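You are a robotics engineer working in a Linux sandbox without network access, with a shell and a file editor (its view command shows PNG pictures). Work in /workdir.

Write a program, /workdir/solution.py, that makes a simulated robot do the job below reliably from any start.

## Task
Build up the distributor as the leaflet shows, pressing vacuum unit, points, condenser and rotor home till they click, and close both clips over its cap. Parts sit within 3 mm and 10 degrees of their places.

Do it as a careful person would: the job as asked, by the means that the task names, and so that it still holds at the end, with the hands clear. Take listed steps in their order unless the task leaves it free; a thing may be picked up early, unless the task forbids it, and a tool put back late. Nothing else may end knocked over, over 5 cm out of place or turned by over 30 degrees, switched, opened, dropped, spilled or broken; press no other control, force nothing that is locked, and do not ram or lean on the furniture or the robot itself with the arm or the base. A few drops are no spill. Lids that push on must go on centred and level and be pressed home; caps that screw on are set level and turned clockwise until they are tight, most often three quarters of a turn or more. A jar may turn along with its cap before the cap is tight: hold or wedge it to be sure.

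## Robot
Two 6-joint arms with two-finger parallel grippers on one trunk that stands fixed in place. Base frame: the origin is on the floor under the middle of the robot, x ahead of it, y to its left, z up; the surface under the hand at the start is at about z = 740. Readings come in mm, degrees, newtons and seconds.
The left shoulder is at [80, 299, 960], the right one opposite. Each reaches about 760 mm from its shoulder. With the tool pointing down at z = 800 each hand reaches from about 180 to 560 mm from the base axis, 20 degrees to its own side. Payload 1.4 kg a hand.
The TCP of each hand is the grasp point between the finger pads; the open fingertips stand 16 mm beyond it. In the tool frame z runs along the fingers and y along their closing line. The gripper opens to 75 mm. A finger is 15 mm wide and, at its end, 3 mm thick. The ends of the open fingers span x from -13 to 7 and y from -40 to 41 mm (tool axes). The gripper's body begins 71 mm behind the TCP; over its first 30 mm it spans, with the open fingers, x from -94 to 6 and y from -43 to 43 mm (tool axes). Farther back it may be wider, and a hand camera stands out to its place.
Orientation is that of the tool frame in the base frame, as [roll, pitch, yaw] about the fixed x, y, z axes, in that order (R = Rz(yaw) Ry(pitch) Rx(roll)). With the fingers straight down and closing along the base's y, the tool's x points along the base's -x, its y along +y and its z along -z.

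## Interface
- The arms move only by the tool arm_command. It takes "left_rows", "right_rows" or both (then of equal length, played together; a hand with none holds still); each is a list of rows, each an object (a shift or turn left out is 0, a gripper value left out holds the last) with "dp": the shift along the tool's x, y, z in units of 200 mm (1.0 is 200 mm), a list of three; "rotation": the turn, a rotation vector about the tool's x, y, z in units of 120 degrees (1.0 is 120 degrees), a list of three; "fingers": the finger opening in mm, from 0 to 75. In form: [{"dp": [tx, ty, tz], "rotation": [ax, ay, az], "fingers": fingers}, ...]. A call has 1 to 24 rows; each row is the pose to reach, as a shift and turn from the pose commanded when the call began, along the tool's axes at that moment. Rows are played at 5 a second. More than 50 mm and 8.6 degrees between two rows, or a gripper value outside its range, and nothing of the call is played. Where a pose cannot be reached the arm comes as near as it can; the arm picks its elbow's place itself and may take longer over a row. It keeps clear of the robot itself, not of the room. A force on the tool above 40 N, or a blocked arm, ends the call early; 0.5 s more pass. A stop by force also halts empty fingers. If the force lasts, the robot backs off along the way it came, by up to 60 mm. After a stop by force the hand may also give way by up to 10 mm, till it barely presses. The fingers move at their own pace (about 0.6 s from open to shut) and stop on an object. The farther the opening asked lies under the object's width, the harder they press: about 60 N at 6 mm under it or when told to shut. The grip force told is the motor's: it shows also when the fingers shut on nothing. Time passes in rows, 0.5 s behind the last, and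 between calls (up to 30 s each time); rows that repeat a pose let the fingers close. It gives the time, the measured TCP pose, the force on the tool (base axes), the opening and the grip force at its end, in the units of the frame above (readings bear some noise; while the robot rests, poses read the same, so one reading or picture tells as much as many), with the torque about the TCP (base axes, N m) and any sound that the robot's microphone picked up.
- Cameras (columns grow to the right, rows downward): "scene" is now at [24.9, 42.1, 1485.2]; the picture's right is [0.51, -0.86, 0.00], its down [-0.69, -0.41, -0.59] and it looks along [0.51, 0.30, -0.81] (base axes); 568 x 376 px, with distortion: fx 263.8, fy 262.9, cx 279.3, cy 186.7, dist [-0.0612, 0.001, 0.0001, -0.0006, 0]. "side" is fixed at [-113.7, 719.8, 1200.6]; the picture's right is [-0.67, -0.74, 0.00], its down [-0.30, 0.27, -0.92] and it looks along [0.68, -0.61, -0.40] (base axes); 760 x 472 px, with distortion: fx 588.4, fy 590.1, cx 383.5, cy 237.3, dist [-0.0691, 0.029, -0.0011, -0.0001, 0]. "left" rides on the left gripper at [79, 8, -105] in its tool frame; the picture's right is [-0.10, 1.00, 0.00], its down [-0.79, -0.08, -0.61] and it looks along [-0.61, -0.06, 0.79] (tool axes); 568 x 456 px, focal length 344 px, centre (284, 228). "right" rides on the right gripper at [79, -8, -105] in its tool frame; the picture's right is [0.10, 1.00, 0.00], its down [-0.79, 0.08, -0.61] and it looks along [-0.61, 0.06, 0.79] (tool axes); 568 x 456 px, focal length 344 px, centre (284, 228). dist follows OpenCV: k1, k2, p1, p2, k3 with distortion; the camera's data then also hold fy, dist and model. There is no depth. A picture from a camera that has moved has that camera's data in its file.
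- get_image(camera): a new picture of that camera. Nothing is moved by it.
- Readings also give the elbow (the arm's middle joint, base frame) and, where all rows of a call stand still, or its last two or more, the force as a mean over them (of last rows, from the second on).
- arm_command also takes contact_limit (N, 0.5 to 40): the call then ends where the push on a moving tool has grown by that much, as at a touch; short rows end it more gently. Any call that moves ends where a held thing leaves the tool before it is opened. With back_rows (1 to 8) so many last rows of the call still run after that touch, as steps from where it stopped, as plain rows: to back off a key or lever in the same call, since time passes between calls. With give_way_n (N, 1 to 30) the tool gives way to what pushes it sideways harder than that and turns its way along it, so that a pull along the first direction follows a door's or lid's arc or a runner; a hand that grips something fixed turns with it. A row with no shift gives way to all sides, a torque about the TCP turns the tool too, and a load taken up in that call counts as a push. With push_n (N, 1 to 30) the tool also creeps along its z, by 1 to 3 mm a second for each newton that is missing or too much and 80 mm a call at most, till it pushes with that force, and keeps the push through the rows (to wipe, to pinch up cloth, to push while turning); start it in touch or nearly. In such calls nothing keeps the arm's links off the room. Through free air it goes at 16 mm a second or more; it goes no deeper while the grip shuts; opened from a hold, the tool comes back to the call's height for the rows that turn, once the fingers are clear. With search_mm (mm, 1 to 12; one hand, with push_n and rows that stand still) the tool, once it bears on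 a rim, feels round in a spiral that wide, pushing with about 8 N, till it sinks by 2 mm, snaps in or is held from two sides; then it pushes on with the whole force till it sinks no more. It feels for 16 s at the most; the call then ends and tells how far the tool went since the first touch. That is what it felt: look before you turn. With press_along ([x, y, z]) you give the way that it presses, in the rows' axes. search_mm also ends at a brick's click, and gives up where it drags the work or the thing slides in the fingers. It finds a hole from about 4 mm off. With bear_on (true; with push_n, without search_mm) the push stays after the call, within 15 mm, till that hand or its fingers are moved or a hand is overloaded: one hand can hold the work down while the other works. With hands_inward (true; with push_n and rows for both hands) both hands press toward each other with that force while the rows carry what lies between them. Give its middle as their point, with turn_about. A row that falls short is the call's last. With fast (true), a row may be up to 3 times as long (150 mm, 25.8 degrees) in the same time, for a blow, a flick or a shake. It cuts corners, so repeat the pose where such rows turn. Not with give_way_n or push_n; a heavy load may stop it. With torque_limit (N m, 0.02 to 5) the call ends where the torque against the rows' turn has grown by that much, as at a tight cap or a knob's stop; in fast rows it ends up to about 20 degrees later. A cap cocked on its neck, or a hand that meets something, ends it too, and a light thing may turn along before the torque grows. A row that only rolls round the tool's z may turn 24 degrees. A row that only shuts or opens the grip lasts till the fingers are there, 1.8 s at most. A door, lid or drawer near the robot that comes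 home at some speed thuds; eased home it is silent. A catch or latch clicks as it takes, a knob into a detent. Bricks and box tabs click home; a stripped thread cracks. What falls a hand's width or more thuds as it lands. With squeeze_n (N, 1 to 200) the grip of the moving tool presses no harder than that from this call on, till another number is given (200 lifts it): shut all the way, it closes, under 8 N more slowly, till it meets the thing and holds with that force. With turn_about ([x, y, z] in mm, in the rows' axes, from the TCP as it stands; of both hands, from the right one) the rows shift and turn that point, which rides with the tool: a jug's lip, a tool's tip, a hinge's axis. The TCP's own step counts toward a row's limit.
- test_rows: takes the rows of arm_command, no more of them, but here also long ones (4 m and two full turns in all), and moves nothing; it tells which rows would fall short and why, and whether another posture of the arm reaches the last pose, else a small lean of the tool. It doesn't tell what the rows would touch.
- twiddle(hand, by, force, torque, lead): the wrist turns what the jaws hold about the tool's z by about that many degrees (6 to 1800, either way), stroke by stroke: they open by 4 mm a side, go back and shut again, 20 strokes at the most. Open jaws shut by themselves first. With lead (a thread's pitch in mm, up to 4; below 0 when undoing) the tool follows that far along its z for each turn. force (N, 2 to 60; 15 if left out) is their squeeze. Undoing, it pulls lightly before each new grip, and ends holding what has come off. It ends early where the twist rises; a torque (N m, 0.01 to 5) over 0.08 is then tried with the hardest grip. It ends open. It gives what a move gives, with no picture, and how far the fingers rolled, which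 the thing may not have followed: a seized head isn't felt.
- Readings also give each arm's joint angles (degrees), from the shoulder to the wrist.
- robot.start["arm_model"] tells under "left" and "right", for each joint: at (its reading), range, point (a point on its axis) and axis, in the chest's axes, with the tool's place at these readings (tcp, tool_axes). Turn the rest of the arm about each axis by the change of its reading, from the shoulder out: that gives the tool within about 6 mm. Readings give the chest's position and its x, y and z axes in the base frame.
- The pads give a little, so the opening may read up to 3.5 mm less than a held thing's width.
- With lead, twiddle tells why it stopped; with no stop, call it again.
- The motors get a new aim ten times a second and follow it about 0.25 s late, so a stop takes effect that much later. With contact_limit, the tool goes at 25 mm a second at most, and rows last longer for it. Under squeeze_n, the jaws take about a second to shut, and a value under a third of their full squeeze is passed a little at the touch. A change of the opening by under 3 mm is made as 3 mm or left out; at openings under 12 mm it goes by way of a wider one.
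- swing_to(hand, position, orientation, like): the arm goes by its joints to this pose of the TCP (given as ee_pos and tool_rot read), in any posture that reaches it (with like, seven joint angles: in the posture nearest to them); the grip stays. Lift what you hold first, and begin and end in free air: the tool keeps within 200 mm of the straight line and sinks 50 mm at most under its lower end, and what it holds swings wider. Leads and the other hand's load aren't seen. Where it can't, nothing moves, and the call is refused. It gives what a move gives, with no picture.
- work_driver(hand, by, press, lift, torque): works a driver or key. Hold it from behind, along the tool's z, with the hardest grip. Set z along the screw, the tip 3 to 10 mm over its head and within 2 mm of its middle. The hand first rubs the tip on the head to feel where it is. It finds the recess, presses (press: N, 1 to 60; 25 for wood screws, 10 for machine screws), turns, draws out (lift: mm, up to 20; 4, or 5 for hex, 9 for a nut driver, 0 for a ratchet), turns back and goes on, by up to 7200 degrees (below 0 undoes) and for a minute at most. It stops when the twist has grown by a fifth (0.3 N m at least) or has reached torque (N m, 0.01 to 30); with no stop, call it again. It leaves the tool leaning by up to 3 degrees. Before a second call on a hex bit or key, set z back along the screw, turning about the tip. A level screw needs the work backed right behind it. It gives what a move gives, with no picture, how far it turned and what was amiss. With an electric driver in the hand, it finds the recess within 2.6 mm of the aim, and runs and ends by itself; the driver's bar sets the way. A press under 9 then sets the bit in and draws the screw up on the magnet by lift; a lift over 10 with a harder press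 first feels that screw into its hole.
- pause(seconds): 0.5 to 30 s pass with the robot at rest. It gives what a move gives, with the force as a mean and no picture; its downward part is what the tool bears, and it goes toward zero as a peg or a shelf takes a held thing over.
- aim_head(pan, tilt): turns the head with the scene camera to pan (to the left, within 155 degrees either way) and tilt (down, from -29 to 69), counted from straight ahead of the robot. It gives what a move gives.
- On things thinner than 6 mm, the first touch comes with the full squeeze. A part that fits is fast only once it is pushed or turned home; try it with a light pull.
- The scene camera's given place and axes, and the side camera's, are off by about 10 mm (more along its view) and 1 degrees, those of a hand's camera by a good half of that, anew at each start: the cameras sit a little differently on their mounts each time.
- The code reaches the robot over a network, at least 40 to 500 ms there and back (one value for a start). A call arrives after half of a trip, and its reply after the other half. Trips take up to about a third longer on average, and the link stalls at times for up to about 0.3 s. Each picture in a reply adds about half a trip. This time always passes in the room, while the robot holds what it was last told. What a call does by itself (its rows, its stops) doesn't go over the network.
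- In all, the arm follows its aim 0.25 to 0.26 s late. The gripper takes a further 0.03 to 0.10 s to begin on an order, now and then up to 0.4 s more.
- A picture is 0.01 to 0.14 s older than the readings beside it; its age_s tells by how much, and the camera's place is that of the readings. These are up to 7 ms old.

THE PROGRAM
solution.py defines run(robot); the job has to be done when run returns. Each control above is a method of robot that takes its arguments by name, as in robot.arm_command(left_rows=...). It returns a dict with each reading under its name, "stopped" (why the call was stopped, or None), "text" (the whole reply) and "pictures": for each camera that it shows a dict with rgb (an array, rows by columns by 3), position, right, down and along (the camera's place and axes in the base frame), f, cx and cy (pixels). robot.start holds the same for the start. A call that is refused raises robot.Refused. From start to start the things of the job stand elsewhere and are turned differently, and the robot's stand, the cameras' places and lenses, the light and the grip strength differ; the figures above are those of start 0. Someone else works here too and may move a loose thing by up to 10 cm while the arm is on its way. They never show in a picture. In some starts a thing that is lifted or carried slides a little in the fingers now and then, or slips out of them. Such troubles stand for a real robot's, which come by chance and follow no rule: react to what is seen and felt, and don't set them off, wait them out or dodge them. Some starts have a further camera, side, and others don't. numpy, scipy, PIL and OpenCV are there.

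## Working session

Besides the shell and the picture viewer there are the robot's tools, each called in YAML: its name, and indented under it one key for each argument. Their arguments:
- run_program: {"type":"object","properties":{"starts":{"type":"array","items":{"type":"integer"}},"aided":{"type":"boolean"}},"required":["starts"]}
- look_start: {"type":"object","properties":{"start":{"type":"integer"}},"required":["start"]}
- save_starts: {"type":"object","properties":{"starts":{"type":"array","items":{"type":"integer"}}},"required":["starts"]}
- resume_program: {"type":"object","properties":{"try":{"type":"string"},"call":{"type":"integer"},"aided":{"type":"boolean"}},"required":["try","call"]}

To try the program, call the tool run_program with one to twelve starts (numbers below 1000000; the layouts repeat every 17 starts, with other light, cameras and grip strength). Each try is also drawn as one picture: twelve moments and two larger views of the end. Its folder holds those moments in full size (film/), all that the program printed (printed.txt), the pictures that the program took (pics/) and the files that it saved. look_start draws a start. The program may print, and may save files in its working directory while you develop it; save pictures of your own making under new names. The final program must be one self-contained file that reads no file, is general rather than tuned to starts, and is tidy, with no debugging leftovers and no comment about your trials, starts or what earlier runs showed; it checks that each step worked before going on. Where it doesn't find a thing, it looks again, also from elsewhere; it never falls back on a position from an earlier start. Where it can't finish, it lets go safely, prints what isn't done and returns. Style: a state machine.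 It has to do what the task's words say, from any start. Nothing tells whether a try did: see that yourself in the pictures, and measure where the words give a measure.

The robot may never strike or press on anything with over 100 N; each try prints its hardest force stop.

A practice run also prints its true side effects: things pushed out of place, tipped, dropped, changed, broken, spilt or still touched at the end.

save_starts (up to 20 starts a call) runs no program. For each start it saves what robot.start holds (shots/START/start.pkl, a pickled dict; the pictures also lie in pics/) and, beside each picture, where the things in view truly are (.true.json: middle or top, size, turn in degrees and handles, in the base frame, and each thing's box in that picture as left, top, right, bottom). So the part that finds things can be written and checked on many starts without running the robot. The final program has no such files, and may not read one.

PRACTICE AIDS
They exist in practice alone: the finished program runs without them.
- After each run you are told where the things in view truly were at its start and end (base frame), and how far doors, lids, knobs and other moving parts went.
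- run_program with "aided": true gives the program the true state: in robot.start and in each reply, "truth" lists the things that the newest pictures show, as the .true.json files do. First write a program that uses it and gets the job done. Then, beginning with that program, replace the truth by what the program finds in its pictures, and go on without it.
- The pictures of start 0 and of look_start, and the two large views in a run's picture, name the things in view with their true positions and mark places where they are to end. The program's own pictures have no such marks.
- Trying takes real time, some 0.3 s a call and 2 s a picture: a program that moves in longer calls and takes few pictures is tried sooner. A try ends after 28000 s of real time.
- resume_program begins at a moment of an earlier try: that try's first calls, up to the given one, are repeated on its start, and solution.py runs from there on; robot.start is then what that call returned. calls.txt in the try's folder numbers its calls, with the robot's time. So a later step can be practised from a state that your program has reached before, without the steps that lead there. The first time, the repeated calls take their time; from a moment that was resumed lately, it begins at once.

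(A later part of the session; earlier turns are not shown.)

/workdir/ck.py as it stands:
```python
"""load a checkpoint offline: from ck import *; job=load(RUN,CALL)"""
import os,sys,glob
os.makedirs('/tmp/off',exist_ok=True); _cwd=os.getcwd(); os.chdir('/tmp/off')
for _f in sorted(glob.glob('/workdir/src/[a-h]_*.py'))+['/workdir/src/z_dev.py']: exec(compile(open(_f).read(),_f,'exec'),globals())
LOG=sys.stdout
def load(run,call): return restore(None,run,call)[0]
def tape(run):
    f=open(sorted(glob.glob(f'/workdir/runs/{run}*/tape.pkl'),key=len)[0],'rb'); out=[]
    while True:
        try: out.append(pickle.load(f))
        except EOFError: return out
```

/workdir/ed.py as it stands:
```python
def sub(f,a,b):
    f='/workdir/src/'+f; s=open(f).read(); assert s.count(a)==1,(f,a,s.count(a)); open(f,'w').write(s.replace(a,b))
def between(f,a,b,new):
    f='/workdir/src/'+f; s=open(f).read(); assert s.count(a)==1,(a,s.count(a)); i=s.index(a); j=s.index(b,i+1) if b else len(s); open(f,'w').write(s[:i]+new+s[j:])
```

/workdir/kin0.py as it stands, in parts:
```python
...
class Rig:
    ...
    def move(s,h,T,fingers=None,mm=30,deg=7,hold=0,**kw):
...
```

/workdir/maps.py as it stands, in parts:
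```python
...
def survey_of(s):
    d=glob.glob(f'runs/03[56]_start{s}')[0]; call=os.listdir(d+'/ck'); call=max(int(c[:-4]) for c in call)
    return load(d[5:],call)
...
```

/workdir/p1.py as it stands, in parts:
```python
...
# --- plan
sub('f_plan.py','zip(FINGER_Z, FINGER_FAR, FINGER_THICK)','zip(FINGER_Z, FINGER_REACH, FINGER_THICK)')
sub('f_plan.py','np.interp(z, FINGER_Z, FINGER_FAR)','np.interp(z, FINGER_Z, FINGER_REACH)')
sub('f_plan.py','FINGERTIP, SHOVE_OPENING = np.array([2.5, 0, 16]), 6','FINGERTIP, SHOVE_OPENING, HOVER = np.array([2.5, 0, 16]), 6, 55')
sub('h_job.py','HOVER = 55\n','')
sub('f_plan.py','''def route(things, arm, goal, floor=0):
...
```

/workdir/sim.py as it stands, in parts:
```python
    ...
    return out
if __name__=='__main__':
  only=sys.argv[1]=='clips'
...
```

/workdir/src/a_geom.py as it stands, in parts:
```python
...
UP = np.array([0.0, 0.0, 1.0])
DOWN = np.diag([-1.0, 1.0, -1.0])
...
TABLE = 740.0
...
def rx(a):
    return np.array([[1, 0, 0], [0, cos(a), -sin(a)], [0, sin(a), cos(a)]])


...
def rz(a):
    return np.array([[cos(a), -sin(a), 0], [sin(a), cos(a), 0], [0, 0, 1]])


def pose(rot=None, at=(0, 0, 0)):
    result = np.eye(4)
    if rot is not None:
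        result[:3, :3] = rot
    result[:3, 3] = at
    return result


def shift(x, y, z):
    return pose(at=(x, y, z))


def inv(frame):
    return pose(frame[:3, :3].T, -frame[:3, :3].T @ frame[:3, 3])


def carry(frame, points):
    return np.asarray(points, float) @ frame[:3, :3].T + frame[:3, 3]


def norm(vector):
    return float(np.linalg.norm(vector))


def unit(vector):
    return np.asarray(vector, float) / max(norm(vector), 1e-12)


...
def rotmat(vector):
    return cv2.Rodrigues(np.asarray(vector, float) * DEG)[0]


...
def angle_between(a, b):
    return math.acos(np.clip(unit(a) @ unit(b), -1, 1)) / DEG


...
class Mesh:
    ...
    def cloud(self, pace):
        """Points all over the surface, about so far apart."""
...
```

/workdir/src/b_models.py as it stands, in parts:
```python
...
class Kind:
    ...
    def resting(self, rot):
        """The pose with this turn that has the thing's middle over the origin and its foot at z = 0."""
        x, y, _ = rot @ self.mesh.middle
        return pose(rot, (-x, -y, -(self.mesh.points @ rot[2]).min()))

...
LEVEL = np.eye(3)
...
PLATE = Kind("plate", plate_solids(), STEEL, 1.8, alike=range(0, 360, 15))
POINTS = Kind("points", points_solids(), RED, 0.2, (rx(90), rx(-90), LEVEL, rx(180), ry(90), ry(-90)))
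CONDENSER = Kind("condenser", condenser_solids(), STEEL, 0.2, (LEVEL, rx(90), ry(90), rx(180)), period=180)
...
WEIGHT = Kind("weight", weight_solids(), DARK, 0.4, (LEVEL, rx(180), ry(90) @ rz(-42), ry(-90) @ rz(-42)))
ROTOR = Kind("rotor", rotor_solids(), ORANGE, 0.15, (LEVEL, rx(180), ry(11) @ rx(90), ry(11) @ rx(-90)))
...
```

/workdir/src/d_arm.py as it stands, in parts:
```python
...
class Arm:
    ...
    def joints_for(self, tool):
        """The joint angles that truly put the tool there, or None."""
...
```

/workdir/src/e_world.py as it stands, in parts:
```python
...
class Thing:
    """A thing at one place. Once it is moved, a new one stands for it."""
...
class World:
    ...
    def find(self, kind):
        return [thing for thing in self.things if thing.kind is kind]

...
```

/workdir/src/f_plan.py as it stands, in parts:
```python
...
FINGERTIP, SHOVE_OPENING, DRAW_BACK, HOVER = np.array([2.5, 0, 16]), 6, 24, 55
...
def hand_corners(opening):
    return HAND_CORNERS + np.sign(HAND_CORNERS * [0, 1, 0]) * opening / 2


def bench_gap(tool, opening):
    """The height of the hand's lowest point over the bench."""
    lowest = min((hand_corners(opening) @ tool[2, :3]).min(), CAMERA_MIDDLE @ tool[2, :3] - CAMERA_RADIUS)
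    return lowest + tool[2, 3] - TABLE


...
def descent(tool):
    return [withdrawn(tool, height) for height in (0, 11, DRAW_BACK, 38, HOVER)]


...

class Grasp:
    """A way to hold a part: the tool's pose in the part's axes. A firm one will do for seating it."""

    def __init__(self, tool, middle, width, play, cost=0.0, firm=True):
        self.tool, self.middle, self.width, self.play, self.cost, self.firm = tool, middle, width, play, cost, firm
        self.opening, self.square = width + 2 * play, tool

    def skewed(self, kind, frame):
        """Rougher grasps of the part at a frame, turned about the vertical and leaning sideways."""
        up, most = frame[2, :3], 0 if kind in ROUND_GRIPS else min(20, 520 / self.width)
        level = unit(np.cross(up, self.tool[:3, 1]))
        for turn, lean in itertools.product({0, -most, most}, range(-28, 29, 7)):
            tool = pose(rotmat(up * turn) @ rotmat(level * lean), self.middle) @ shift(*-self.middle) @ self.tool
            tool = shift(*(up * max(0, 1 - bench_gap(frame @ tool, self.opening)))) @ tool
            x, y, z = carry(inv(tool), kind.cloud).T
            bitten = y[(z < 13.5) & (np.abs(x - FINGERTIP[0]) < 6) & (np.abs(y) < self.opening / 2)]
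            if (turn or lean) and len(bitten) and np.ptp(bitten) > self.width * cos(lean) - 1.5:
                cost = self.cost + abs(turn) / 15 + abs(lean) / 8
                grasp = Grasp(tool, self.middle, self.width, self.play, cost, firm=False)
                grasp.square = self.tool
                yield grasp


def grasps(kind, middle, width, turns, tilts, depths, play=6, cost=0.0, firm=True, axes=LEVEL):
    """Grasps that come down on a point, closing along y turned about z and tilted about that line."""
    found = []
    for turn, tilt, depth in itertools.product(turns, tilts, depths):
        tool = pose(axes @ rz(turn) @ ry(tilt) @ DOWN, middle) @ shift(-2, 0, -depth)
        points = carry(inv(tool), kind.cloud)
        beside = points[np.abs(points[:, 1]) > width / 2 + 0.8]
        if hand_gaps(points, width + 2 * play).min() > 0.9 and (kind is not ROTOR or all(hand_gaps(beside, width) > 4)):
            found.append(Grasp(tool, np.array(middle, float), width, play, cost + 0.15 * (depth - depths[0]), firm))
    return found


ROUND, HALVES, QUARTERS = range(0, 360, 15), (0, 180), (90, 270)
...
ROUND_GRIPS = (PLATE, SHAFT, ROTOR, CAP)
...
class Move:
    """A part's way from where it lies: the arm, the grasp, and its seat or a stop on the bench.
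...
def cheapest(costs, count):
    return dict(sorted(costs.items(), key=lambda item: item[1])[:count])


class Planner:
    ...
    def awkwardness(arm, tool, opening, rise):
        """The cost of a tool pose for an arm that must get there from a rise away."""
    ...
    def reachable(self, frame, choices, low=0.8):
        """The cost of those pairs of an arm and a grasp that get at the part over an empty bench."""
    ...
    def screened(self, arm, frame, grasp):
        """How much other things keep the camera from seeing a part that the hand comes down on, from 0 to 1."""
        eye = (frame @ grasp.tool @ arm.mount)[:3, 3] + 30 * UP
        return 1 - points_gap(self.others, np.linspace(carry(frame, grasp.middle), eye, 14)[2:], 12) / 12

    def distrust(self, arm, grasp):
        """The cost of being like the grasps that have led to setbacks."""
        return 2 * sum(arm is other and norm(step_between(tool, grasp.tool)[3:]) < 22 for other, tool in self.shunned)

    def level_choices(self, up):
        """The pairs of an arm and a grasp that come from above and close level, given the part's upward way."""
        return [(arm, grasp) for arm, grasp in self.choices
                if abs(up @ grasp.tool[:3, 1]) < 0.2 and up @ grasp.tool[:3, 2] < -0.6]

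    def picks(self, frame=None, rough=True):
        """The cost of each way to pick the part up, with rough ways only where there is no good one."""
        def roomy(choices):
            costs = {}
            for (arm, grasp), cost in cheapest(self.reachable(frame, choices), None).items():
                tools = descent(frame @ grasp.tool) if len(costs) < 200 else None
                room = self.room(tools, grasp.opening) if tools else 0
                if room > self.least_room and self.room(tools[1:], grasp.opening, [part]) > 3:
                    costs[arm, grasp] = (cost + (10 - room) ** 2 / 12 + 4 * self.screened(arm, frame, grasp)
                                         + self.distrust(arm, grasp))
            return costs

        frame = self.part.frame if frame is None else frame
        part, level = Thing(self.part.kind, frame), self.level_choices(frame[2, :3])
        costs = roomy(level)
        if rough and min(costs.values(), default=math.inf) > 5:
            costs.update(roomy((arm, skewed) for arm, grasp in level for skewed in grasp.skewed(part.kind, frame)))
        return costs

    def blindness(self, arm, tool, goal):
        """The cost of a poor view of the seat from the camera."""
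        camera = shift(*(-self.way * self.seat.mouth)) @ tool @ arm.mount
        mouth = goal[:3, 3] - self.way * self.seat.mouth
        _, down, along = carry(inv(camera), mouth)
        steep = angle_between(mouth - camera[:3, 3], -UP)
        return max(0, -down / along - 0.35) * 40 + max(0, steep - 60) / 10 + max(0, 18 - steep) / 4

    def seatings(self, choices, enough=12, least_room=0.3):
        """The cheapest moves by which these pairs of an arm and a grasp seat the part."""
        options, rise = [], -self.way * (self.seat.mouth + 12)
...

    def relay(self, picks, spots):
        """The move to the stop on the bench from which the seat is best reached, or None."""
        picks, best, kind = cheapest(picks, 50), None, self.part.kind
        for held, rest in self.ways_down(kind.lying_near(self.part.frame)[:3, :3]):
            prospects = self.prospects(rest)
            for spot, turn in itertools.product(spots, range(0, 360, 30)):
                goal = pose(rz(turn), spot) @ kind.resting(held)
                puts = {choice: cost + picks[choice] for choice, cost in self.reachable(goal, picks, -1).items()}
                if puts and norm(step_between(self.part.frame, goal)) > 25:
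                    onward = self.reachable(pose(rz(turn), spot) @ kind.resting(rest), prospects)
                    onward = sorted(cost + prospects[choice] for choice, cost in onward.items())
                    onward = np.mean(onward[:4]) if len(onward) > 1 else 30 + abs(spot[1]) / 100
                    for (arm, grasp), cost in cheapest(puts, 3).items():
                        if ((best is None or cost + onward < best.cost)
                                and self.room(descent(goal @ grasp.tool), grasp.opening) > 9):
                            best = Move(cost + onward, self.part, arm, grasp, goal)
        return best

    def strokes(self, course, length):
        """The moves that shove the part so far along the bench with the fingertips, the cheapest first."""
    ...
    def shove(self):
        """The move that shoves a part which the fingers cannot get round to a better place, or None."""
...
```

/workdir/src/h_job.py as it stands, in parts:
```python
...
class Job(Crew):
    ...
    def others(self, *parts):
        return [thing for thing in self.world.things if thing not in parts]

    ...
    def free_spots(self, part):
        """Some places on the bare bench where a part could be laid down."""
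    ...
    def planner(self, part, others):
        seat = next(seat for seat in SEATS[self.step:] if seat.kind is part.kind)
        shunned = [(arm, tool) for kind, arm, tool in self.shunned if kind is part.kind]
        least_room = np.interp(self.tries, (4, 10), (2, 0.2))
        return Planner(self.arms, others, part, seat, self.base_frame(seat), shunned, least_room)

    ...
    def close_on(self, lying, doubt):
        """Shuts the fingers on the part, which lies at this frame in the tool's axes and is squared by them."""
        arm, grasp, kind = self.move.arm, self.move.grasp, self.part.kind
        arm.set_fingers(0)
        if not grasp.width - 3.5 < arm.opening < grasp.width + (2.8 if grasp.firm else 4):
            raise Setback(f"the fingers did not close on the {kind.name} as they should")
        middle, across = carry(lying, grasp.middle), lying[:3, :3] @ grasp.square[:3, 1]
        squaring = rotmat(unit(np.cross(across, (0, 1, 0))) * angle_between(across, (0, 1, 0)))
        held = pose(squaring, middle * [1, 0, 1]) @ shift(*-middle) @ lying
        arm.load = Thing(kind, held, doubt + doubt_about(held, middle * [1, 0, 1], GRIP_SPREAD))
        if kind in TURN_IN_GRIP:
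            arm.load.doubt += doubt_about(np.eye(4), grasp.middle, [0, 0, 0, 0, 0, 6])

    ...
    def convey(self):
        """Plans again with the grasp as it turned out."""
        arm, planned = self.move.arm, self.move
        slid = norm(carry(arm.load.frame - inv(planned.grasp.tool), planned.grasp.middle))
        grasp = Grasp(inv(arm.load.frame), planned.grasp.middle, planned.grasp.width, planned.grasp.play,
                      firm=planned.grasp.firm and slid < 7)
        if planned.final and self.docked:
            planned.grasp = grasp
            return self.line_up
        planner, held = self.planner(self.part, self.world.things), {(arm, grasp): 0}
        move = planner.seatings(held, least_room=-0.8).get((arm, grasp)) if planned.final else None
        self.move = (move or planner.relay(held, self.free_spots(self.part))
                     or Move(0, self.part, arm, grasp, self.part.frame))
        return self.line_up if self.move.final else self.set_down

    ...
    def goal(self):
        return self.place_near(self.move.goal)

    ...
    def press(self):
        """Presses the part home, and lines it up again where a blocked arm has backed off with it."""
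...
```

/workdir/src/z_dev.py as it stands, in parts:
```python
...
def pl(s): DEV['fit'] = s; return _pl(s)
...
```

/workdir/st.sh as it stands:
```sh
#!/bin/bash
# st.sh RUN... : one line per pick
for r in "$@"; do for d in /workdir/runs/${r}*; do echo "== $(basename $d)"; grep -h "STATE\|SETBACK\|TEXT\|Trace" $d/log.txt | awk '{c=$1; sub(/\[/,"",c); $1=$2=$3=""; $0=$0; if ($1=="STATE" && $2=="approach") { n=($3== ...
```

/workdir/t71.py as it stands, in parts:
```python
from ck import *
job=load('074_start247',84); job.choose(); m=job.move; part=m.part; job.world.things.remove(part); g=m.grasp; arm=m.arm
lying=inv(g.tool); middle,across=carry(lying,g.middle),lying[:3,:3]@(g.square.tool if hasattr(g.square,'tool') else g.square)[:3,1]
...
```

```bash
cd /workdir && python3 - <<'P'
from ed import sub,between
between('f_plan.py','class Grasp:','def grasps(','''class Grasp:
    """A way to hold a part: the tool's pose in the part's axes. A firm one will do for seating it."""

    def __init__(self, tool, middle, width, play, cost=0.0, firm=True):
        self.tool, self.middle, self.width, self.play, self.cost, self.firm = tool, middle, width, play, cost, firm
        self.opening, self.square, self.skew = width + 2 * play, self, np.zeros(3)

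    def skewed(self, kind, frame, skews):
        """Rougher grasps of the part at a frame: turned about the vertical, leaning and tilted by so much more."""
        up, square, most = frame[2, :3], self.square, 7 if kind in ROUND_GRIPS else min(20, 520 / self.width)
        closing = square.tool[:3, 1]
        across, level = kind.cloud @ closing, unit(np.cross(up, closing))
        for turn, lean, tilt in (self.skew + skew for skew in skews if any(skew)):
            rot = rotmat(up * turn) @ rotmat(level * lean) @ rotmat(closing * tilt)
            tool = pose(rot, self.middle) @ shift(*-self.middle) @ square.tool
            tool = shift(*(up * max(0, 1 - bench_gap(frame @ tool, self.opening)))) @ tool
            x, y, z = carry(inv(tool), kind.cloud).T
            off_pad, off_finger = np.abs(x - FINGERTIP[0]) - 6, np.abs(y) - self.opening / 2
            back = 16.9 - z[(off_pad < 2) & (np.abs(off_finger - 1) < 2.2)].min(initial=16.9)
            between = (off_pad < 0) & (off_finger < 0) & (z + back < 16)
            if abs(turn) <= most and between.any() and np.ptp(across[between]) > self.width - 1.5:
                # The bite is how far both fingertips reach down the faces that they press.
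                faces = across < across[between].min() + 1, across > across[between].max() - 1
                bite = 16 - back - max(z[between & face].min() for face in faces)
                cost = square.cost + abs(turn) / 15 + abs(lean) / 8 + abs(tilt) / 15 + max(0, 5 - bite) ** 2 / 2
                grasp = Grasp(tool @ shift(0, 0, -back), self.middle, self.width, self.play, cost, firm=False)
                grasp.square, grasp.skew = square, np.array([turn, lean, tilt])
                if bite > 1.5:
                    yield grasp


''')
between('f_plan.py','    def picks(self','    def blindness(','''    def picks(self, frame=None, rough=True):
        """The cost of each way to pick the part up. Without a good one, rough ones are sought, finer and finer."""
        def weigh(choices):
            enough = len(costs) + 200
            for (arm, grasp), cost in cheapest(self.reachable(frame, choices), None).items():
                tools = descent(frame @ grasp.tool) if len(costs) < enough else None
                room = self.room(tools, grasp.opening) if tools else -math.inf
                if room > -8 and self.room(tools[1:], grasp.opening, [part]) > 3:
                    cost += (10 - room) ** 2 / 12 + 4 * self.screened(arm, frame, grasp) + self.distrust(arm, grasp)
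                    leads[arm, grasp] = cost
                    if room > self.least_room:
                        costs[arm, grasp] = cost

        frame = self.part.frame if frame is None else frame
        part, level, costs, leads = Thing(self.part.kind, frame), self.level_choices(frame[2, :3]), {}, {}
        weigh(level)
        if rough and min(costs.values(), default=math.inf) > 5:
            most = 0 if part.kind in ROUND_GRIPS else 18
            skews = list(itertools.product({0, -most * 0.55, most}, range(-28, 29, 7), [0]))
            weigh((arm, skewed) for grasp in dict.fromkeys(grasp for _, grasp in level)
                  for skewed in grasp.skewed(part.kind, frame, skews) for arm in self.arms)
        for step in (3.5, 2.5, 1.5) if rough else ():
            if min(costs.values(), default=math.inf) > 7:
                skews = list(itertools.product((-step, 0, step), repeat=3))
                weigh((arm, skewed) for arm, grasp in cheapest(leads, 20)
                      for skewed in grasp.skewed(part.kind, frame, skews))
        return costs

''')
sub('f_plan.py','''            most = 0 if part.kind in ROUND_GRIPS else 18
            skews = list(itertools.product({0, -most * 0.55, most}, range(-28, 29, 7), [0]))
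''','''            turns = [0] if part.kind in ROUND_GRIPS else [0, -11, 11, -18, 18]
            skews = list(itertools.product(turns, range(-28, 29, 7), [0]))
''')
sub('h_job.py','grasp.square[:3, 1]','grasp.square.tool[:3, 1]')
sub('f_plan.py','''    def relay(self, picks, spots):
        """The move to the stop on the bench from which the seat is best reached, or None."""''','''    def relay(self, picks, spots, tipped=LEVEL):
        """The move to the stop on the bench from which the seat is best reached, or None."""''')
sub('f_plan.py','goal = pose(rz(turn), spot) @ kind.resting(held)\n','goal = pose(rz(turn), spot) @ kind.resting(held @ tipped)\n')
sub('h_job.py','''        self.move = (move or planner.relay(held, self.free_spots(self.part))
                     or Move(0, self.part, arm, grasp, self.part.frame))
''','''        spots, steeper = self.free_spots(self.part), unit(np.cross(self.part.frame[2, :3], grasp.tool[:3, 2]))
        relays = (planner.relay(held, spots, rotmat(steeper * angle)) for angle in (0, 8, 16))
        self.move = move or next(filter(None, relays), Move(0, self.part, arm, grasp, self.part.frame))
''')
P
cat > t70.py <<'P'
from ck import *
def desc(arm,g,frame,part,pl):
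    t=frame@g.tool; J=arm.joints_for(t)
    x,y,z=carry(inv(g.tool),part.kind.cloud).T
    sq=carry(inv(g.square.tool),part.kind.cloud)[:,1]
    bite=max([d for d in np.arange(0,12,.5) if (m:=(z<16-d)&(np.abs(x-2.5)<6)&(np.abs(y)<g.opening/2)).any() and np.ptp(sq[m])>g.width-1.5],default=-1)
    return f"{arm.name[0]} w{g.width} tot{angle_between(t[:3,2],-UP):.0f} lean{math.degrees(math.asin(t[2,1])):.0f} skew{g.skew} elbow{J[2]:.0f} j6 {J[5]:.0f} room{pl.room(descent(t),g.opening):.1f} bench{bench_gap(t,g.opening):.1f} bite{bite}"
if __name__=='__main__':
  for run,call,kind in (('074_start247',84,PLATE),('074_start243',38,ROTOR),('074_start243',54,ROTOR)):
    job=load(run,call); part=job.world.find(kind)[0]; pl=job.planner(part,job.others(part)); pl.least_room=0.2; T=time.time(); P=pl.picks()
    print(run,call,len(P),part.middle,f'{time.time()-T:.1f}s')
    for (a,g),c in cheapest(P,5).items(): print(f'   {c:.1f}',desc(a,g,part.frame,part,pl))
P
python3 t70.py; grep -n "def unit" -A4 src/a_geom.py
```

```text
074_start247 84 42 [620.72  73.85 748.92] 1.1s
   6.7 r w23.2 tot49 lean11 skew[  3.5 -10.5   0. ] elbow42 j6 -1 room8.3 bench5.1 bite4.0
   6.7 r w23.2 tot49 lean11 skew[  3.5 -10.5   0. ] elbow42 j6 -1 room8.3 bench5.1 bite4.0
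   7.0 r w23.2 tot49 lean11 skew[  3.5 -10.5   0. ] elbow42 j6 -1 room8.3 bench5.1 bite4.0
   7.0 r w23.2 tot49 lean11 skew[  3.5 -10.5   0. ] elbow42 j6 -1 room8.3 bench5.1 bite4.0
   7.2 r w23.2 tot48 lean7 skew[ 3.5 -7.   0. ] elbow44 j6 -3 room5.1 bench5.7 bite5.0
074_start243 38 293 [634.05 122.93 748.96] 4.5s
   9.6 l w24 tot24 lean23 skew[  2.5 -23.5   4. ] elbow35 j6 -55 room6.1 bench1.0 bite3.5
   9.9 l w24 tot24 lean23 skew[  3.5 -23.5   3.5] elbow35 j6 -54 room5.8 bench1.0 bite3.5
   9.9 l w24 tot24 lean23 skew[  2.5 -23.5   3.5] elbow36 j6 -55 room5.3 bench1.0 bite3.5
   9.9 l w24 tot24 lean23 skew[  2.5 -23.5   3.5] elbow36 j6 -55 room5.3 bench1.0 bite3.5
   9.9 l w24 tot24 lean23 skew[  2.  -23.5   4. ] elbow35 j6 -55 room5.4 bench1.0 bite3.5
074_start243 54 1 [647.33 122.31 748.96] 6.4s
   16.1 l w24 tot40 lean-4 skew[0.  3.5 0. ] elbow25 j6 109 room0.3 bench1.0 bite8.0
70:def unit(vector):
71-    return np.asarray(vector, float) / max(norm(vector), 1e-12)
72-
73-
74-def rotvec(rot):
```

```bash
cd /workdir && python3 - <<'P'
from ed import sub,between
between('f_plan.py','    def skewed(self','def grasps(','''    def skewed(self, kind, frame, turn, lean, tilt):
        """A rougher grasp of the part at a frame, turned about the vertical, leaning and tilted, or None."""
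        up, closing = frame[2, :3], self.tool[:3, 1]
        if abs(turn) > (7 if kind in ROUND_GRIPS else min(20, 520 / self.width)):
            return None
        rot = rotmat(up * turn) @ rotmat(unit(np.cross(up, closing)) * lean) @ rotmat(closing * tilt)
        tool = pose(rot, self.middle) @ shift(*-self.middle) @ self.tool
        tool = shift(*(up * max(0, 1 - bench_gap(frame @ tool, self.opening)))) @ tool
        x, y, z = carry(inv(tool), kind.cloud).T
        off_pad, off_finger = np.abs(x - FINGERTIP[0]) - 6, np.abs(y) - self.opening / 2
        back = 16.9 - z[(off_pad < 2) & (np.abs(off_finger - 1) < 2.2)].min(initial=16.9)
        between = (off_pad < 0) & (off_finger < 0) & (z + back < 16)
        across, z = kind.cloud[between] @ closing, z[between]
        if not between.any() or np.ptp(across) < self.width - 1.5:
            return None
        # The bite is how far both fingertips reach down the faces that they press.
        bite = 16 - back - max(z[across < across.min() + 1].min(), z[across > across.max() - 1].min())
        cost = self.cost + abs(turn) / 15 + abs(lean) / 8 + abs(tilt) / 15 + max(0, 5 - bite) ** 2 / 2
        grasp = Grasp(tool @ shift(0, 0, -back), self.middle, self.width, self.play, cost, firm=False)
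        grasp.square, grasp.skew = self, np.array([turn, lean, tilt])
        return grasp if bite > 1.5 else None


''')
between('f_plan.py','    def picks(self','    def blindness(','''    def picks(self, frame=None, rough=True):
        """The cost of each way to pick the part up. Without a good one, rough ones are sought, finer and finer."""
        @functools.cache
        def skewed(square, *skew):
            return square.skewed(part.kind, frame, *skew) if any(skew) else square

        def weigh(choices, skews):
            varied = ((arm, skewed(grasp.square, *(grasp.skew + skew))) for skew in skews for arm, grasp in choices)
            fresh, enough = (choice for choice in varied if choice[1] and choice not in leads), len(costs) + 200
            for (arm, grasp), cost in cheapest(self.reachable(frame, fresh), None).items():
                tools = descent(frame @ grasp.tool) if len(costs) < enough else None
                room = self.room(tools, grasp.opening) if tools else -math.inf
                if room > -8 and self.room(tools[1:], grasp.opening, [part]) > 3:
                    cost += (10 - room) ** 2 / 12 + 4 * self.screened(arm, frame, grasp) + self.distrust(arm, grasp)
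                    leads[arm, grasp] = cost
                    if room > self.least_room:
                        costs[arm, grasp] = cost

        frame = self.part.frame if frame is None else frame
        part, level, costs, leads = Thing(self.part.kind, frame), self.level_choices(frame[2, :3]), {}, {}
        weigh(level, [(0, 0, 0)])
        if rough and min(costs.values(), default=math.inf) > 5:
            weigh(level, itertools.product((0, -11, 11, -18, 18), range(-28, 29, 7), [0]))
        for step in (4, 2, 2) if rough else ():
            if min(costs.values(), default=math.inf) > 7:
                best = {}
                for arm, grasp in cheapest(leads, None):
                    best.setdefault((arm, grasp.square), (arm, grasp))
                weigh(list(best.values())[:25], itertools.product((-step, 0, step), repeat=3))
        return costs

''')
P
head -24 src/a_geom.py
```

```text
"""Builds up the distributor: vacuum unit, plate, points, condenser, shaft, weights, rotor, cap and clips.

The hand cameras find the things by fitting meshes to their pictures. The same fits tell how the arms err, so
that each part can be guided into its seat by sight. The state machine of the job is at the end of the file.
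"""

import contextlib
import itertools
import math

import cv2
import numpy as np
from scipy.spatial import cKDTree
from scipy.spatial.transform import Rotation

# ----------------------------------------------------------------------------------------------
# Poses: 4 x 4 matrices, millimetres and degrees
# ----------------------------------------------------------------------------------------------

UP = np.array([0.0, 0.0, 1.0])
DOWN = np.diag([-1.0, 1.0, -1.0])
DEG = math.pi / 180
TABLE = 740.0
```

```bash
cd /workdir && python3 - <<'P'
from ed import sub
sub('a_geom.py','import contextlib\n','import contextlib\nimport functools\n')
P
python3 t70.py; (timeout 500 python3 sim.py 0 1 2 3 4 5 > a.txt 2>&1 & timeout 500 python3 sim.py 9 10 11 12 13 14 15 16 6 7 8 > b.txt 2>&1; wait); cat a.txt b.txt
```

```text
074_start247 84 14 [620.72  73.85 748.92] 0.7s
   6.5 r w23.2 tot49 lean10 skew[  4. -10.   0.] elbow42 j6 -2 room8.7 bench5.2 bite4.0
   6.8 r w23.2 tot49 lean10 skew[  4. -10.   0.] elbow42 j6 -2 room8.7 bench5.2 bite4.0
   8.9 r w23.2 tot53 lean10 skew[  4. -10.  -4.] elbow52 j6 -1 room4.4 bench2.4 bite4.5
   10.8 r w23.2 tot53 lean10 skew[  4. -10.  -4.] elbow53 j6 -1 room3.7 bench2.4 bite3.5
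   12.2 r w23.2 tot49 lean10 skew[  0. -10.   0.] elbow46 j6 1 room2.5 bench6.3 bite3.0
074_start243 38 65 [634.05 122.93 748.96] 3.4s
   10.1 l w24 tot24 lean23 skew[  2. -23.   4.] elbow33 j6 -55 room5.4 bench1.0 bite4.0
   10.1 l w24 tot25 lean25 skew[  2. -25.   6.] elbow35 j6 -55 room8.2 bench1.0 bite3.0
   10.8 l w24 tot24 lean23 skew[  4. -23.   2.] elbow37 j6 -54 room3.8 bench1.0 bite3.5
   10.9 l w24 tot25 lean25 skew[  0. -25.   6.] elbow38 j6 -57 room5.4 bench1.0 bite3.0
   11.0 l w24 tot26 lean25 skew[  4. -25.   4.] elbow38 j6 -53 room6.0 bench1.0 bite3.0
074_start243 54 8 [647.33 122.31 748.96] 5.1s
   14.5 l w24 tot52 lean3 skew[ 0. -3. -4.] elbow28 j6 -62 room0.8 bench1.0 bite9.5
   14.6 l w24 tot52 lean3 skew[ 0. -3. -4.] elbow29 j6 -62 room0.7 bench1.0 bite7.5
   14.7 l w24 tot52 lean7 skew[-4. -7. -4.] elbow31 j6 -68 room0.6 bench1.0 bite9.5
   15.2 l w24 tot52 lean7 skew[-4. -7. -4.] elbow31 j6 -68 room0.4 bench1.0 bite7.5
   16.0 l w24 tot52 lean-1 skew[ 4.  1. -4.] elbow27 j6 -56 room0.3 bench1.0 bite8.0
0 133s shaf:L-6/-5> vacu:L20/24(2) plat:L10/10(0) poin:L27/-39> poin:L-0/0(0) cond:L0/0(0) shaf:L18/-50(6) shaf:L10/10(1) weig:L20/20(3) weig:R42/42*r2> weig:L20/20(3) roto:L0/0(3) cap:L-10/-10(3)
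1 119s vacu:L-3/0> vacu:L24/24(2) plat:L40/40> plat:L0/0(0) poin:L45/-23*> poin:L0/0(0) cond:L9/9(1) shaf:L45/-20(5) shaf:L10/10(1) weig:L20/20(3) weig:R48/48*> weig:L-0/0(1) roto:L20/20(1) cap:R-0/-0> cap:L-10/-10(1)
2 32s weig:L0/0> vacu:R19/18(6) plat:L30/30(2) poin:L45/-21> poin:R9/9(0) cond:L27/27(3) shaf:R-5/-5> shaf:R45/-20(4) shaf:R10/10(0) weig:R10/10(1) weig:R20/20(2) roto:R0/0(0) cap:R0/-0(0)
3 140s vacu:R23/24(2) plat:R-10/-10(1) poin:R45/45*> poin:R27/-39> poin:R-0/-0(0) cond:R45/45*> cond:R0/-0(0) shaf:R26/26*> shaf:R45/-20(4) shaf:R-0/-0(0) weig:R10/10(2) weig:R41/41*r5> weig:R-0/-0(1) roto:R-10/-10(3) cap:R-0/-0(0)
4 14s vacu:L25/24(2) plat:R20/20(4) poin:L27/-39> poin:L9/9(1) cond:L9/9> cond:R18/18(1) shaf:R44/-20(6) shaf:L10/10(2) weig:R20/20(2) weig:R20/20(2) roto:R-10/-10(1) cap:R30/30> cap:R-10/-10(1)
5 22s roto:L24/24*r6> vacu:L19/18(3) plat:L10/10(1) poin:L18/18> poin:L27/-39> poin:L0/0(0) cond:L0/0(0) shaf:L45/-20(5) shaf:L10/10(1) weig:L20/20(3) weig:R-0/-0> weig:L10/10(1) roto:L-10/-10(0) cap:R30/30> cap:L-10/-10(2)
9 21s vacu:L15/18(6) plat:R47/47*> plat:L-0/-0(0) poin:L45/45> poin:L0/0> poin:L27/-39> poin:L0/-0(0) cond:L9/9(1) shaf:L-10/-10(1) shaf:L10/10(1) weig:L20/20(6) weig:L10/10(1) roto:R40/40(5) cap:L20/20(4)
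10 52s vacu:L18/18(5) plat:L0/-0(1) poin:L27/-39> poin:L9/9(1) cond:L18/18(2) shaf:R-6/-5> shaf:L45/-20(4) shaf:L10/10(2) weig:L20/20r4(6) weig:L-30/-30*> weig:L20/20(3) roto:L-0/0r5(4) cap:R20/20> cap:L-10/-10(1)
11 22s vacu:L24/24(2) plat:L-0/0(0) poin:L27/-39> poin:L0/-0(0) cond:L0/0(0) shaf:L25/-5> shaf:L15/-50(5) shaf:L0/0(0) weig:L10/10(1) weig:L20/20(2) roto:L-0/-0(0) cap:R-10/-10> cap:L-0/0(1)
12 28s shaf:L16/15*> vacu:L-3/0> vacu:L24/24(2) plat:L10/10(1) poin:L36/36> poin:L-18/48> poin:R-0/0(0) cond:L18/18(2) shaf:R35/-30(5) shaf:R-0/-0(0) weig:R10/10(2) weig:R0/-0(5) roto:R-0/0(1) cap:R-0/-0(0)
13 34s cap:L-0/-0> vacu:R19/18(5) plat:L10/10(0) poin:R27/27r5> poin:L27/-39> poin:L0/0(0) cond:L9/9(1) shaf:R17/-50(6) shaf:L10/10(0) weig:L20/20(5) weig:R10/10> weig:L-0/0(1) roto:R30/30(2) cap:L0/0(0)
14 27s vacu:R25/24(2) plat:R40/40> plat:R-0/-0(0) poin:R-18/48> poin:R-0/-0(0) cond:R-0/-0(0) shaf:R-21/-20> shaf:R18/-50(6) shaf:R-0/-0(0) weig:R10/10(2) weig:R-27/-27> weig:R10/10(2) roto:R-20/-20> roto:R-0/-0(0) cap:R-0/0(0)
15 30s shaf:L27/25> vacu:L22/24(2) plat:L10/10(0) poin:L-0/-0> poin:L9/9> poin:L27/-39> poin:L-0/-0(0) cond:L9/9(1) shaf:L45/-20(5) shaf:L10/10(1) weig:L0/0(1) weig:R-0/-0> weig:L20/20(2) roto:R10/10> roto:L0/0(0) cap:R-0/-0> cap:L0/0(0)
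16 16s vacu:L25/24(2) plat:L30/30> plat:L-0/0(0) poin:L27/-39> poin:L-0/-0(0) cond:L0/-0(0) shaf:L16/15> shaf:L5/5> shaf:L45/-20(5) shaf:L10/10(1) weig:L10/10(1) weig:L10/10(3) roto:L-0/-0(0) cap:R-10/-10> cap:L0/0(0)
6 14s vacu:L31/30(3) plat:L-0/-0(0) poin:L45/-21r2> poin:L0/-0(0) cond:L0/-0(0) shaf:R-11/-11> shaf:L45/-20(5) shaf:L10/10(1) weig:L10/10(2) weig:L10/10(2) roto:L20/20(2) cap:L-10/-10(2)
7 18s vacu:L24/24(2) plat:L0/0(1) poin:L9/9> poin:L27/-39> poin:L0/0(0) cond:L18/18> cond:L0/0(0) shaf:L25/-40r6(7) shaf:L10/10(1) weig:L10/10(1) weig:R10/10> weig:L20/20(2) roto:L31/31*> roto:L0/0(0) cap:R40/40> cap:L-10/-10(1)
8 14s vacu:L-6/-6> vacu:L18/18(3) plat:L-0/0(0) poin:L27/-39> poin:L0/0(0) cond:L0/0(0) shaf:L17/-50(7) shaf:L-0/-0(0) weig:L-10/-10(5) weig:L10/10> weig:L0/-0(1) roto:R20/20(1) cap:R-10/-10(1)
```

```bash
cd /workdir && python3 - <<'P'
from ed import sub,between
between('f_plan.py','    def strokes(self','    def shove(self','''    def strokes(self, course, length):
        """The moves that shove the part so far along the bench with the fingertips, the cheapest first."""
        part, moves, axes = self.part, [], rz(course)
        points = carry(part.frame, part.kind.cloud) @ axes
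        middle, way = points.mean(axis=0), axes[:, 0]
        back = points[np.abs(points[:, 1] - middle[1]) < 9]
        back = back[back[:, 0] < back[:, 0].min() + 3]
        corners = hand_corners(SHOVE_OPENING)
        edges = np.linspace(corners[:-4], corners[4:], 5).reshape(-1, 3)
        for swing, lean, roll in itertools.product(range(0, 360, 30), (8, 20, 32, 44), range(0, 360, 30)):
            tool = pose(rz(swing) @ rx(lean) @ rz(roll) @ DOWN, TABLE * UP)
            tool = shift(0, 0, 1 - bench_gap(tool, SHOVE_OPENING)) @ tool
            ahead, aside, height = (carry(tool, edges) @ axes).T
            low = height < back[:, 2].max()
            if height.min() < TABLE + 2:
                # What leads of the fingers, up to the part's height, is set behind the part's middle.
                face = aside[low & (ahead > ahead[low].max() - 2)]
                tool = shift(*axes @ (back[:, 0].min() - 7 - ahead[low].max(), middle[1] - face.mean(), 0)) @ tool
                grasp = Grasp(inv(part.frame) @ tool, part.kind.mesh.middle, SHOVE_OPENING, 0)
                for arm in self.arms:
                    cost = sum(self.awkwardness(arm, shift(*(step * way)) @ tool, SHOVE_OPENING, 10 * UP)
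                               for step in (0, length + 7)) / 2 + max(0, 10 - np.ptp(face)) / 3
                    moves.append(Move(cost + self.distrust(arm, grasp), part, arm, grasp,
                                      shift(*((length + 7) * way)) @ part.frame, shoved=True))
        return sorted((move for move in moves if move.cost < math.inf), key=lambda move: move.cost)

''')
P
cat > t72.py <<'P'
from t70 import *
for run,call,kind,ds in (('074_start243',54,ROTOR,[(0,0),(8,-52)]),('074_start247',84,PLATE,[(3,3)]),('074_start243',411,ROTOR,None)):
  for d in ds or [(277,-99),(298,-152)]:
    job=load(run,call); part=job.world.find(kind)[0]; part.frame=shift(*d,0)@part.frame; job.tries=10; pl=job.planner(part,job.others(part)); T=time.time(); m=pl.shove(); P=pl.picks()
    print(run,call,part.middle,f'{time.time()-T:.1f}s',m and (round(m.cost,1),(m.goal-part.frame)[:2,3].round(),desc(m.arm,m.grasp,part.frame,part,pl)))
    for (a,g),c in cheapest(P,2).items(): print(f'   {c:.1f}',desc(a,g,part.frame,part,pl))
P
timeout 400 python3 t72.py
```

```text
074_start243 54 [647.33 122.31 748.96] 11.9s None
   14.5 l w24 tot52 lean3 skew[ 0. -3. -4.] elbow28 j6 -62 room0.8 bench1.0 bite9.5
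   14.6 l w24 tot52 lean3 skew[ 0. -3. -4.] elbow29 j6 -62 room0.7 bench1.0 bite7.5
074_start243 54 [655.33  70.31 748.96] 2.8s None
   6.4 l w24 tot36 lean21 skew[  0. -21.   0.] elbow38 j6 -70 room9.1 bench1.0 bite5.5
   7.2 l w24 tot36 lean21 skew[  0. -21.   0.] elbow40 j6 -70 room7.7 bench1.0 bite4.5
074_start247 84 [623.72  76.85 748.92] 1.5s None
   6.8 r w23.2 tot49 lean10 skew[  4. -10.   0.] elbow38 j6 -2 room8.1 bench5.2 bite4.0
   7.1 r w23.2 tot49 lean10 skew[  4. -10.   0.] elbow38 j6 -2 room8.1 bench5.2 bite4.0
074_start243 411 [634.62 122.46 748.95] 7.2s None
   6.1 l w24 tot33 lean-14 skew[ 0. 14.  0.] elbow41 j6 72 room5.7 bench1.0 bite8.5
   7.0 l w24 tot33 lean-14 skew[ 0. 14.  0.] elbow42 j6 72 room5.1 bench1.0 bite8.0
074_start243 411 [655.62  69.46 748.95] 5.4s None
   12.3 l w24 tot39 lean-23 skew[-2. 23.  8.] elbow38 j6 75 room7.0 bench1.5 bite4.5
   12.3 l w24 tot39 lean-23 skew[ 0. 23.  8.] elbow35 j6 77 room7.6 bench1.3 bite5.0
```

```bash
cd /workdir && cat > t73.py <<'P'
from t70 import *
from maps import survey_of
def show(job,part):
    job.tries=10; pl=job.planner(part,job.others(part)); T=time.time(); m=pl.shove()
    print(part.kind.name,part.middle,f'{time.time()-T:.1f}s',m and (round(m.cost,1),(m.goal-part.frame)[:2,3].round(),desc(m.arm,m.grasp,part.frame,part,pl)))
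    if not m:
      for c in range(0,360,30):
        S=pl.strokes(c,30); r=[(pl.room(descent(part.frame@s.grasp.tool),6,[part]),pl.room(descent(part.frame@s.grasp.tool),6),pl.room(descent(s.goal@s.grasp.tool),6)) for s in S]
        print('  ',c,len(S),np.sum(np.array(r).reshape(-1,3)>[2,4,4],axis=0),np.sum(np.all(np.array(r).reshape(-1,3)>[2,4,4],axis=1)))
job=load('074_start243',54); show(job,job.world.find(ROTOR)[0])
job=survey_of(0)
for p in job.world.find(WEIGHT)+job.world.find(POINTS)+job.world.find(CONDENSER)+job.world.find(ROTOR): show(job,p)
P
timeout 500 python3 t73.py
```

```text
rotor [647.33 122.31 748.96] 5.9s None
   0 48 [48  0  2] 0
   30 45 [45  0  0] 0
   60 51 [50  0  0] 0
   90 34 [32  3  0] 0
   120 25 [25  5  0] 0
   150 23 [19  5  0] 0
   180 25 [25  6  0] 0
   210 29 [29  5  1] 0
   240 39 [39  1  1] 0
   270 53 [52  0  1] 0
   300 50 [50  0  0] 0
   330 50 [50  0  2] 0
weight [584.15 304.57 744.3 ] 1.6s (np.float64(0.4), array([-58.,  34.]), 'l w6 tot20 lean-20 skew[0. 0. 0.] elbow55 j6 55 room10.0 bench1.0 bite-1')
weight [581.54  94.74 744.3 ] 4.4s None
   0 119 [111   0   1] 0
   30 108 [97  2  0] 0
   60 120 [117   8   0] 0
   90 102 [97  1  0] 0
   120 87 [84  1  0] 0
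   150 78 [74  1  0] 0
   180 80 [76  1  0] 0
   210 92 [86  1  0] 0
   240 102 [99  0  0] 0
   270 113 [109   0   1] 0
   300 126 [123   0   0] 0
   330 128 [118   0   2] 0
points [525.34 468.6  747.  ] 1.8s (0.1, array([-18.,  32.]), 'l w6 tot8 lean-4 skew[0. 0. 0.] elbow64 j6 101 room10.0 bench1.0 bite-1')
condenser [312.53 324.22 748.45] 1.7s (0.5, array([-32.,  18.]), 'l w6 tot20 lean-10 skew[0. 0. 0.] elbow134 j6 -103 room6.6 bench1.0 bite-1')
rotor [452.92  43.88 748.95] 8.4s (0.1, array([37.,  0.]), 'l w6 tot8 lean-4 skew[0. 0. 0.] elbow84 j6 32 room10.0 bench1.0 bite-1')
```

```bash
cd /workdir && python3 - <<'P'
from ed import sub
sub('f_plan.py','itertools.product(range(0, 360, 30), (8, 20, 32, 44), range(0, 360, 30)):','itertools.product(ROUND, range(8, 57, 8), ROUND):')
P
cat > t73.py <<'P'
from t70 import *
from maps import survey_of
def show(job,part):
    job.tries=10; pl=job.planner(part,job.others(part)); T=time.time(); m=pl.shove()
    print(part.kind.name,part.middle,f'{time.time()-T:.1f}s',m and (round(m.cost,1),(m.goal-part.frame)[:2,3].round(),desc(m.arm,m.grasp,part.frame,part,pl)))
    print([ (t.kind.name[:4],t.middle[:2].round()) for t in job.others(part) if norm((t.middle-part.middle)[:2])<190])
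    for (a,g),c in cheapest(pl.picks(),6).items(): print(f'   {c:.1f}',desc(a,g,part.frame,part,pl))
job=load('074_start243',54); show(job,job.world.find(ROTOR)[0])
job=survey_of(0)
show(job,job.world.find(WEIGHT)[1])
P
timeout 500 python3 t73.py; python3 - <<'P'
import cv2,glob,numpy as np
fs=sorted(glob.glob('/workdir/runs/073_start238/pics/*.png')); print(len(fs),' '.join(f.split('/')[-1][:5] for f in fs[60:]))
P
```

```text
rotor [647.33 122.31 748.96] 6.7s (np.float64(4.7), array([ 0., 37.]), 'l w6 tot32 lean-22 skew[0. 0. 0.] elbow37 j6 78 room10.0 bench1.0 bite-1')
[('hous', array([528., 177.])), ('clip', array([528., 256.])), ('clip', array([529.,  99.])), ('bloc', array([618.,  28.])), ('leaf', array([766., 183.]))]
   14.5 l w24 tot52 lean3 skew[ 0. -3. -4.] elbow28 j6 -62 room0.8 bench1.0 bite9.5
   14.6 l w24 tot52 lean3 skew[ 0. -3. -4.] elbow29 j6 -62 room0.7 bench1.0 bite7.5
   14.7 l w24 tot52 lean7 skew[-4. -7. -4.] elbow31 j6 -68 room0.6 bench1.0 bite9.5
   15.2 l w24 tot52 lean7 skew[-4. -7. -4.] elbow31 j6 -68 room0.4 bench1.0 bite7.5
   16.0 l w24 tot52 lean-1 skew[ 4.  1. -4.] elbow27 j6 -56 room0.3 bench1.0 bite8.0
   16.2 l w24 tot52 lean-1 skew[ 4.  1. -4.] elbow26 j6 -56 room0.3 bench1.0 bite9.5
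weight [581.54  94.74 744.3 ] 27.8s None
[('hous', array([523., 180.])), ('clip', array([522., 259.])), ('clip', array([524., 101.])), ('roto', array([453.,  44.])), ('bloc', array([615.,  31.]))]
   14.9 r w15.3 tot42 lean-14 skew[-11.  14.   0.] elbow37 j6 -41 room3.0 bench1.7 bite2.5
   15.1 l w46 tot25 lean4 skew[-11.  -4.   2.] elbow41 j6 40 room0.2 bench1.0 bite3.5
   15.3 r w15.3 tot41 lean-12 skew[-13.  12.   0.] elbow34 j6 -38 room1.5 bench1.5 bite3.5
   15.4 r w15.3 tot42 lean-14 skew[-9. 14.  0.] elbow35 j6 -43 room2.4 bench1.0 bite3.0
   15.4 l w46 tot25 lean4 skew[-11.  -4.   2.] elbow41 j6 40 room0.4 bench1.0 bite3.5
   15.6 l w46 tot25 lean4 skew[-11.  -4.   2.] elbow41 j6 40 room0.2 bench1.0 bite3.5
115 312_l 318_l 326_l 329_l 334_l 338_l 340_l 349_l 352_l 354_l 360_l 366_l 368_l 370_l 380_l 382_l 384_l 394_l 396_l 411_r 413_r 428_l 431_l 433_l 443_l 445_l 451_r 453_r 460_r 463_r 475_l 477_l 486_l 489_l 491_l 500_l 506_l 509_l 511_l 520_l 523_l 525_l 533_l 543_l 546_l 548_l 557_l 560_l 562_l 570_l 573_l 578_l 582_l 602_r 620_l
```

```bash
cd /workdir && python3 - <<'P'
import cv2,glob,numpy as np
d='runs/073_start238/pics/'
N='366 368 370 380 382 384 394 396 411 413 428 431 433 443 445 451 453 460 463 475'.split()
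ims=[]
for n in N:
    f=glob.glob(d+n+'_*.png')[0]; im=cv2.resize(cv2.imread(f),(320,257)); cv2.putText(im,f.split('/')[-1][:5],(4,250),0,.6,(0,255,255),2); ims.append(im)
cv2.imwrite('chk_a.png',np.vstack([np.hstack(ims[i:i+5]) for i in range(0,20,5)]))
P
for r in runs/0[3-6]*_start{0,17,34,51,102,119,204,221}; do [ -f $r/log.txt ] && ./st.sh $(basename $r) | grep -E "==|weight" | cut -c1-200; done 2>/dev/null | tail -50
```

```text
== 035_start0
== 037_start0
== 038_start0
== 042_start17
261 weight l 20/20:insert bed_in 
292 weight l 24/24:<302:  the fingers did not close on the weight as they should> 
304 weight l 24/24:
306 weight r 50/50:set_down 
328 weight l 20/20:insert bed_in 
== 044_start51
292 weight l 20/20:insert bed_in 
323 weight l 24/24:<333:  the fingers did not close on the weight as they should> 
335 weight l 24/24:<337:  the weight is no longer where it was> seek 
340 weight r 50/50:set_down 
360 weight l 20/20:insert bed_in 
== 048_start51
== 050_start102
285 weight l 20/20:insert bed_in 
315 weight l 24/24:<325:  the fingers did not close on the weight as they should> 
327 weight r 42/42:
334 weight r 50/50:<344:  the fingers did not close on the weight as they should> 
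346 weight r 50/50:<348:  the weight is no longer where it was> seek 
351 weight l 31/31:set_down 
374 weight l 20/20:insert bed_in 
== 054_start119
271 weight l 20/20:insert bed_in 
302 weight l 24/24:set_down 
322 weight l 20/20:insert bed_in 
== 059_start204
288 weight l 20/20:insert bed_in 
317 weight l 24/24:<319:  the weight is no longer where it was> seek 
323 weight l 24/24:<334:  the fingers did not close on the weight as they should> 
336 weight r 42/42:
343 weight l 24/24:set_down 
367 weight l 20/20:insert bed_in 
```

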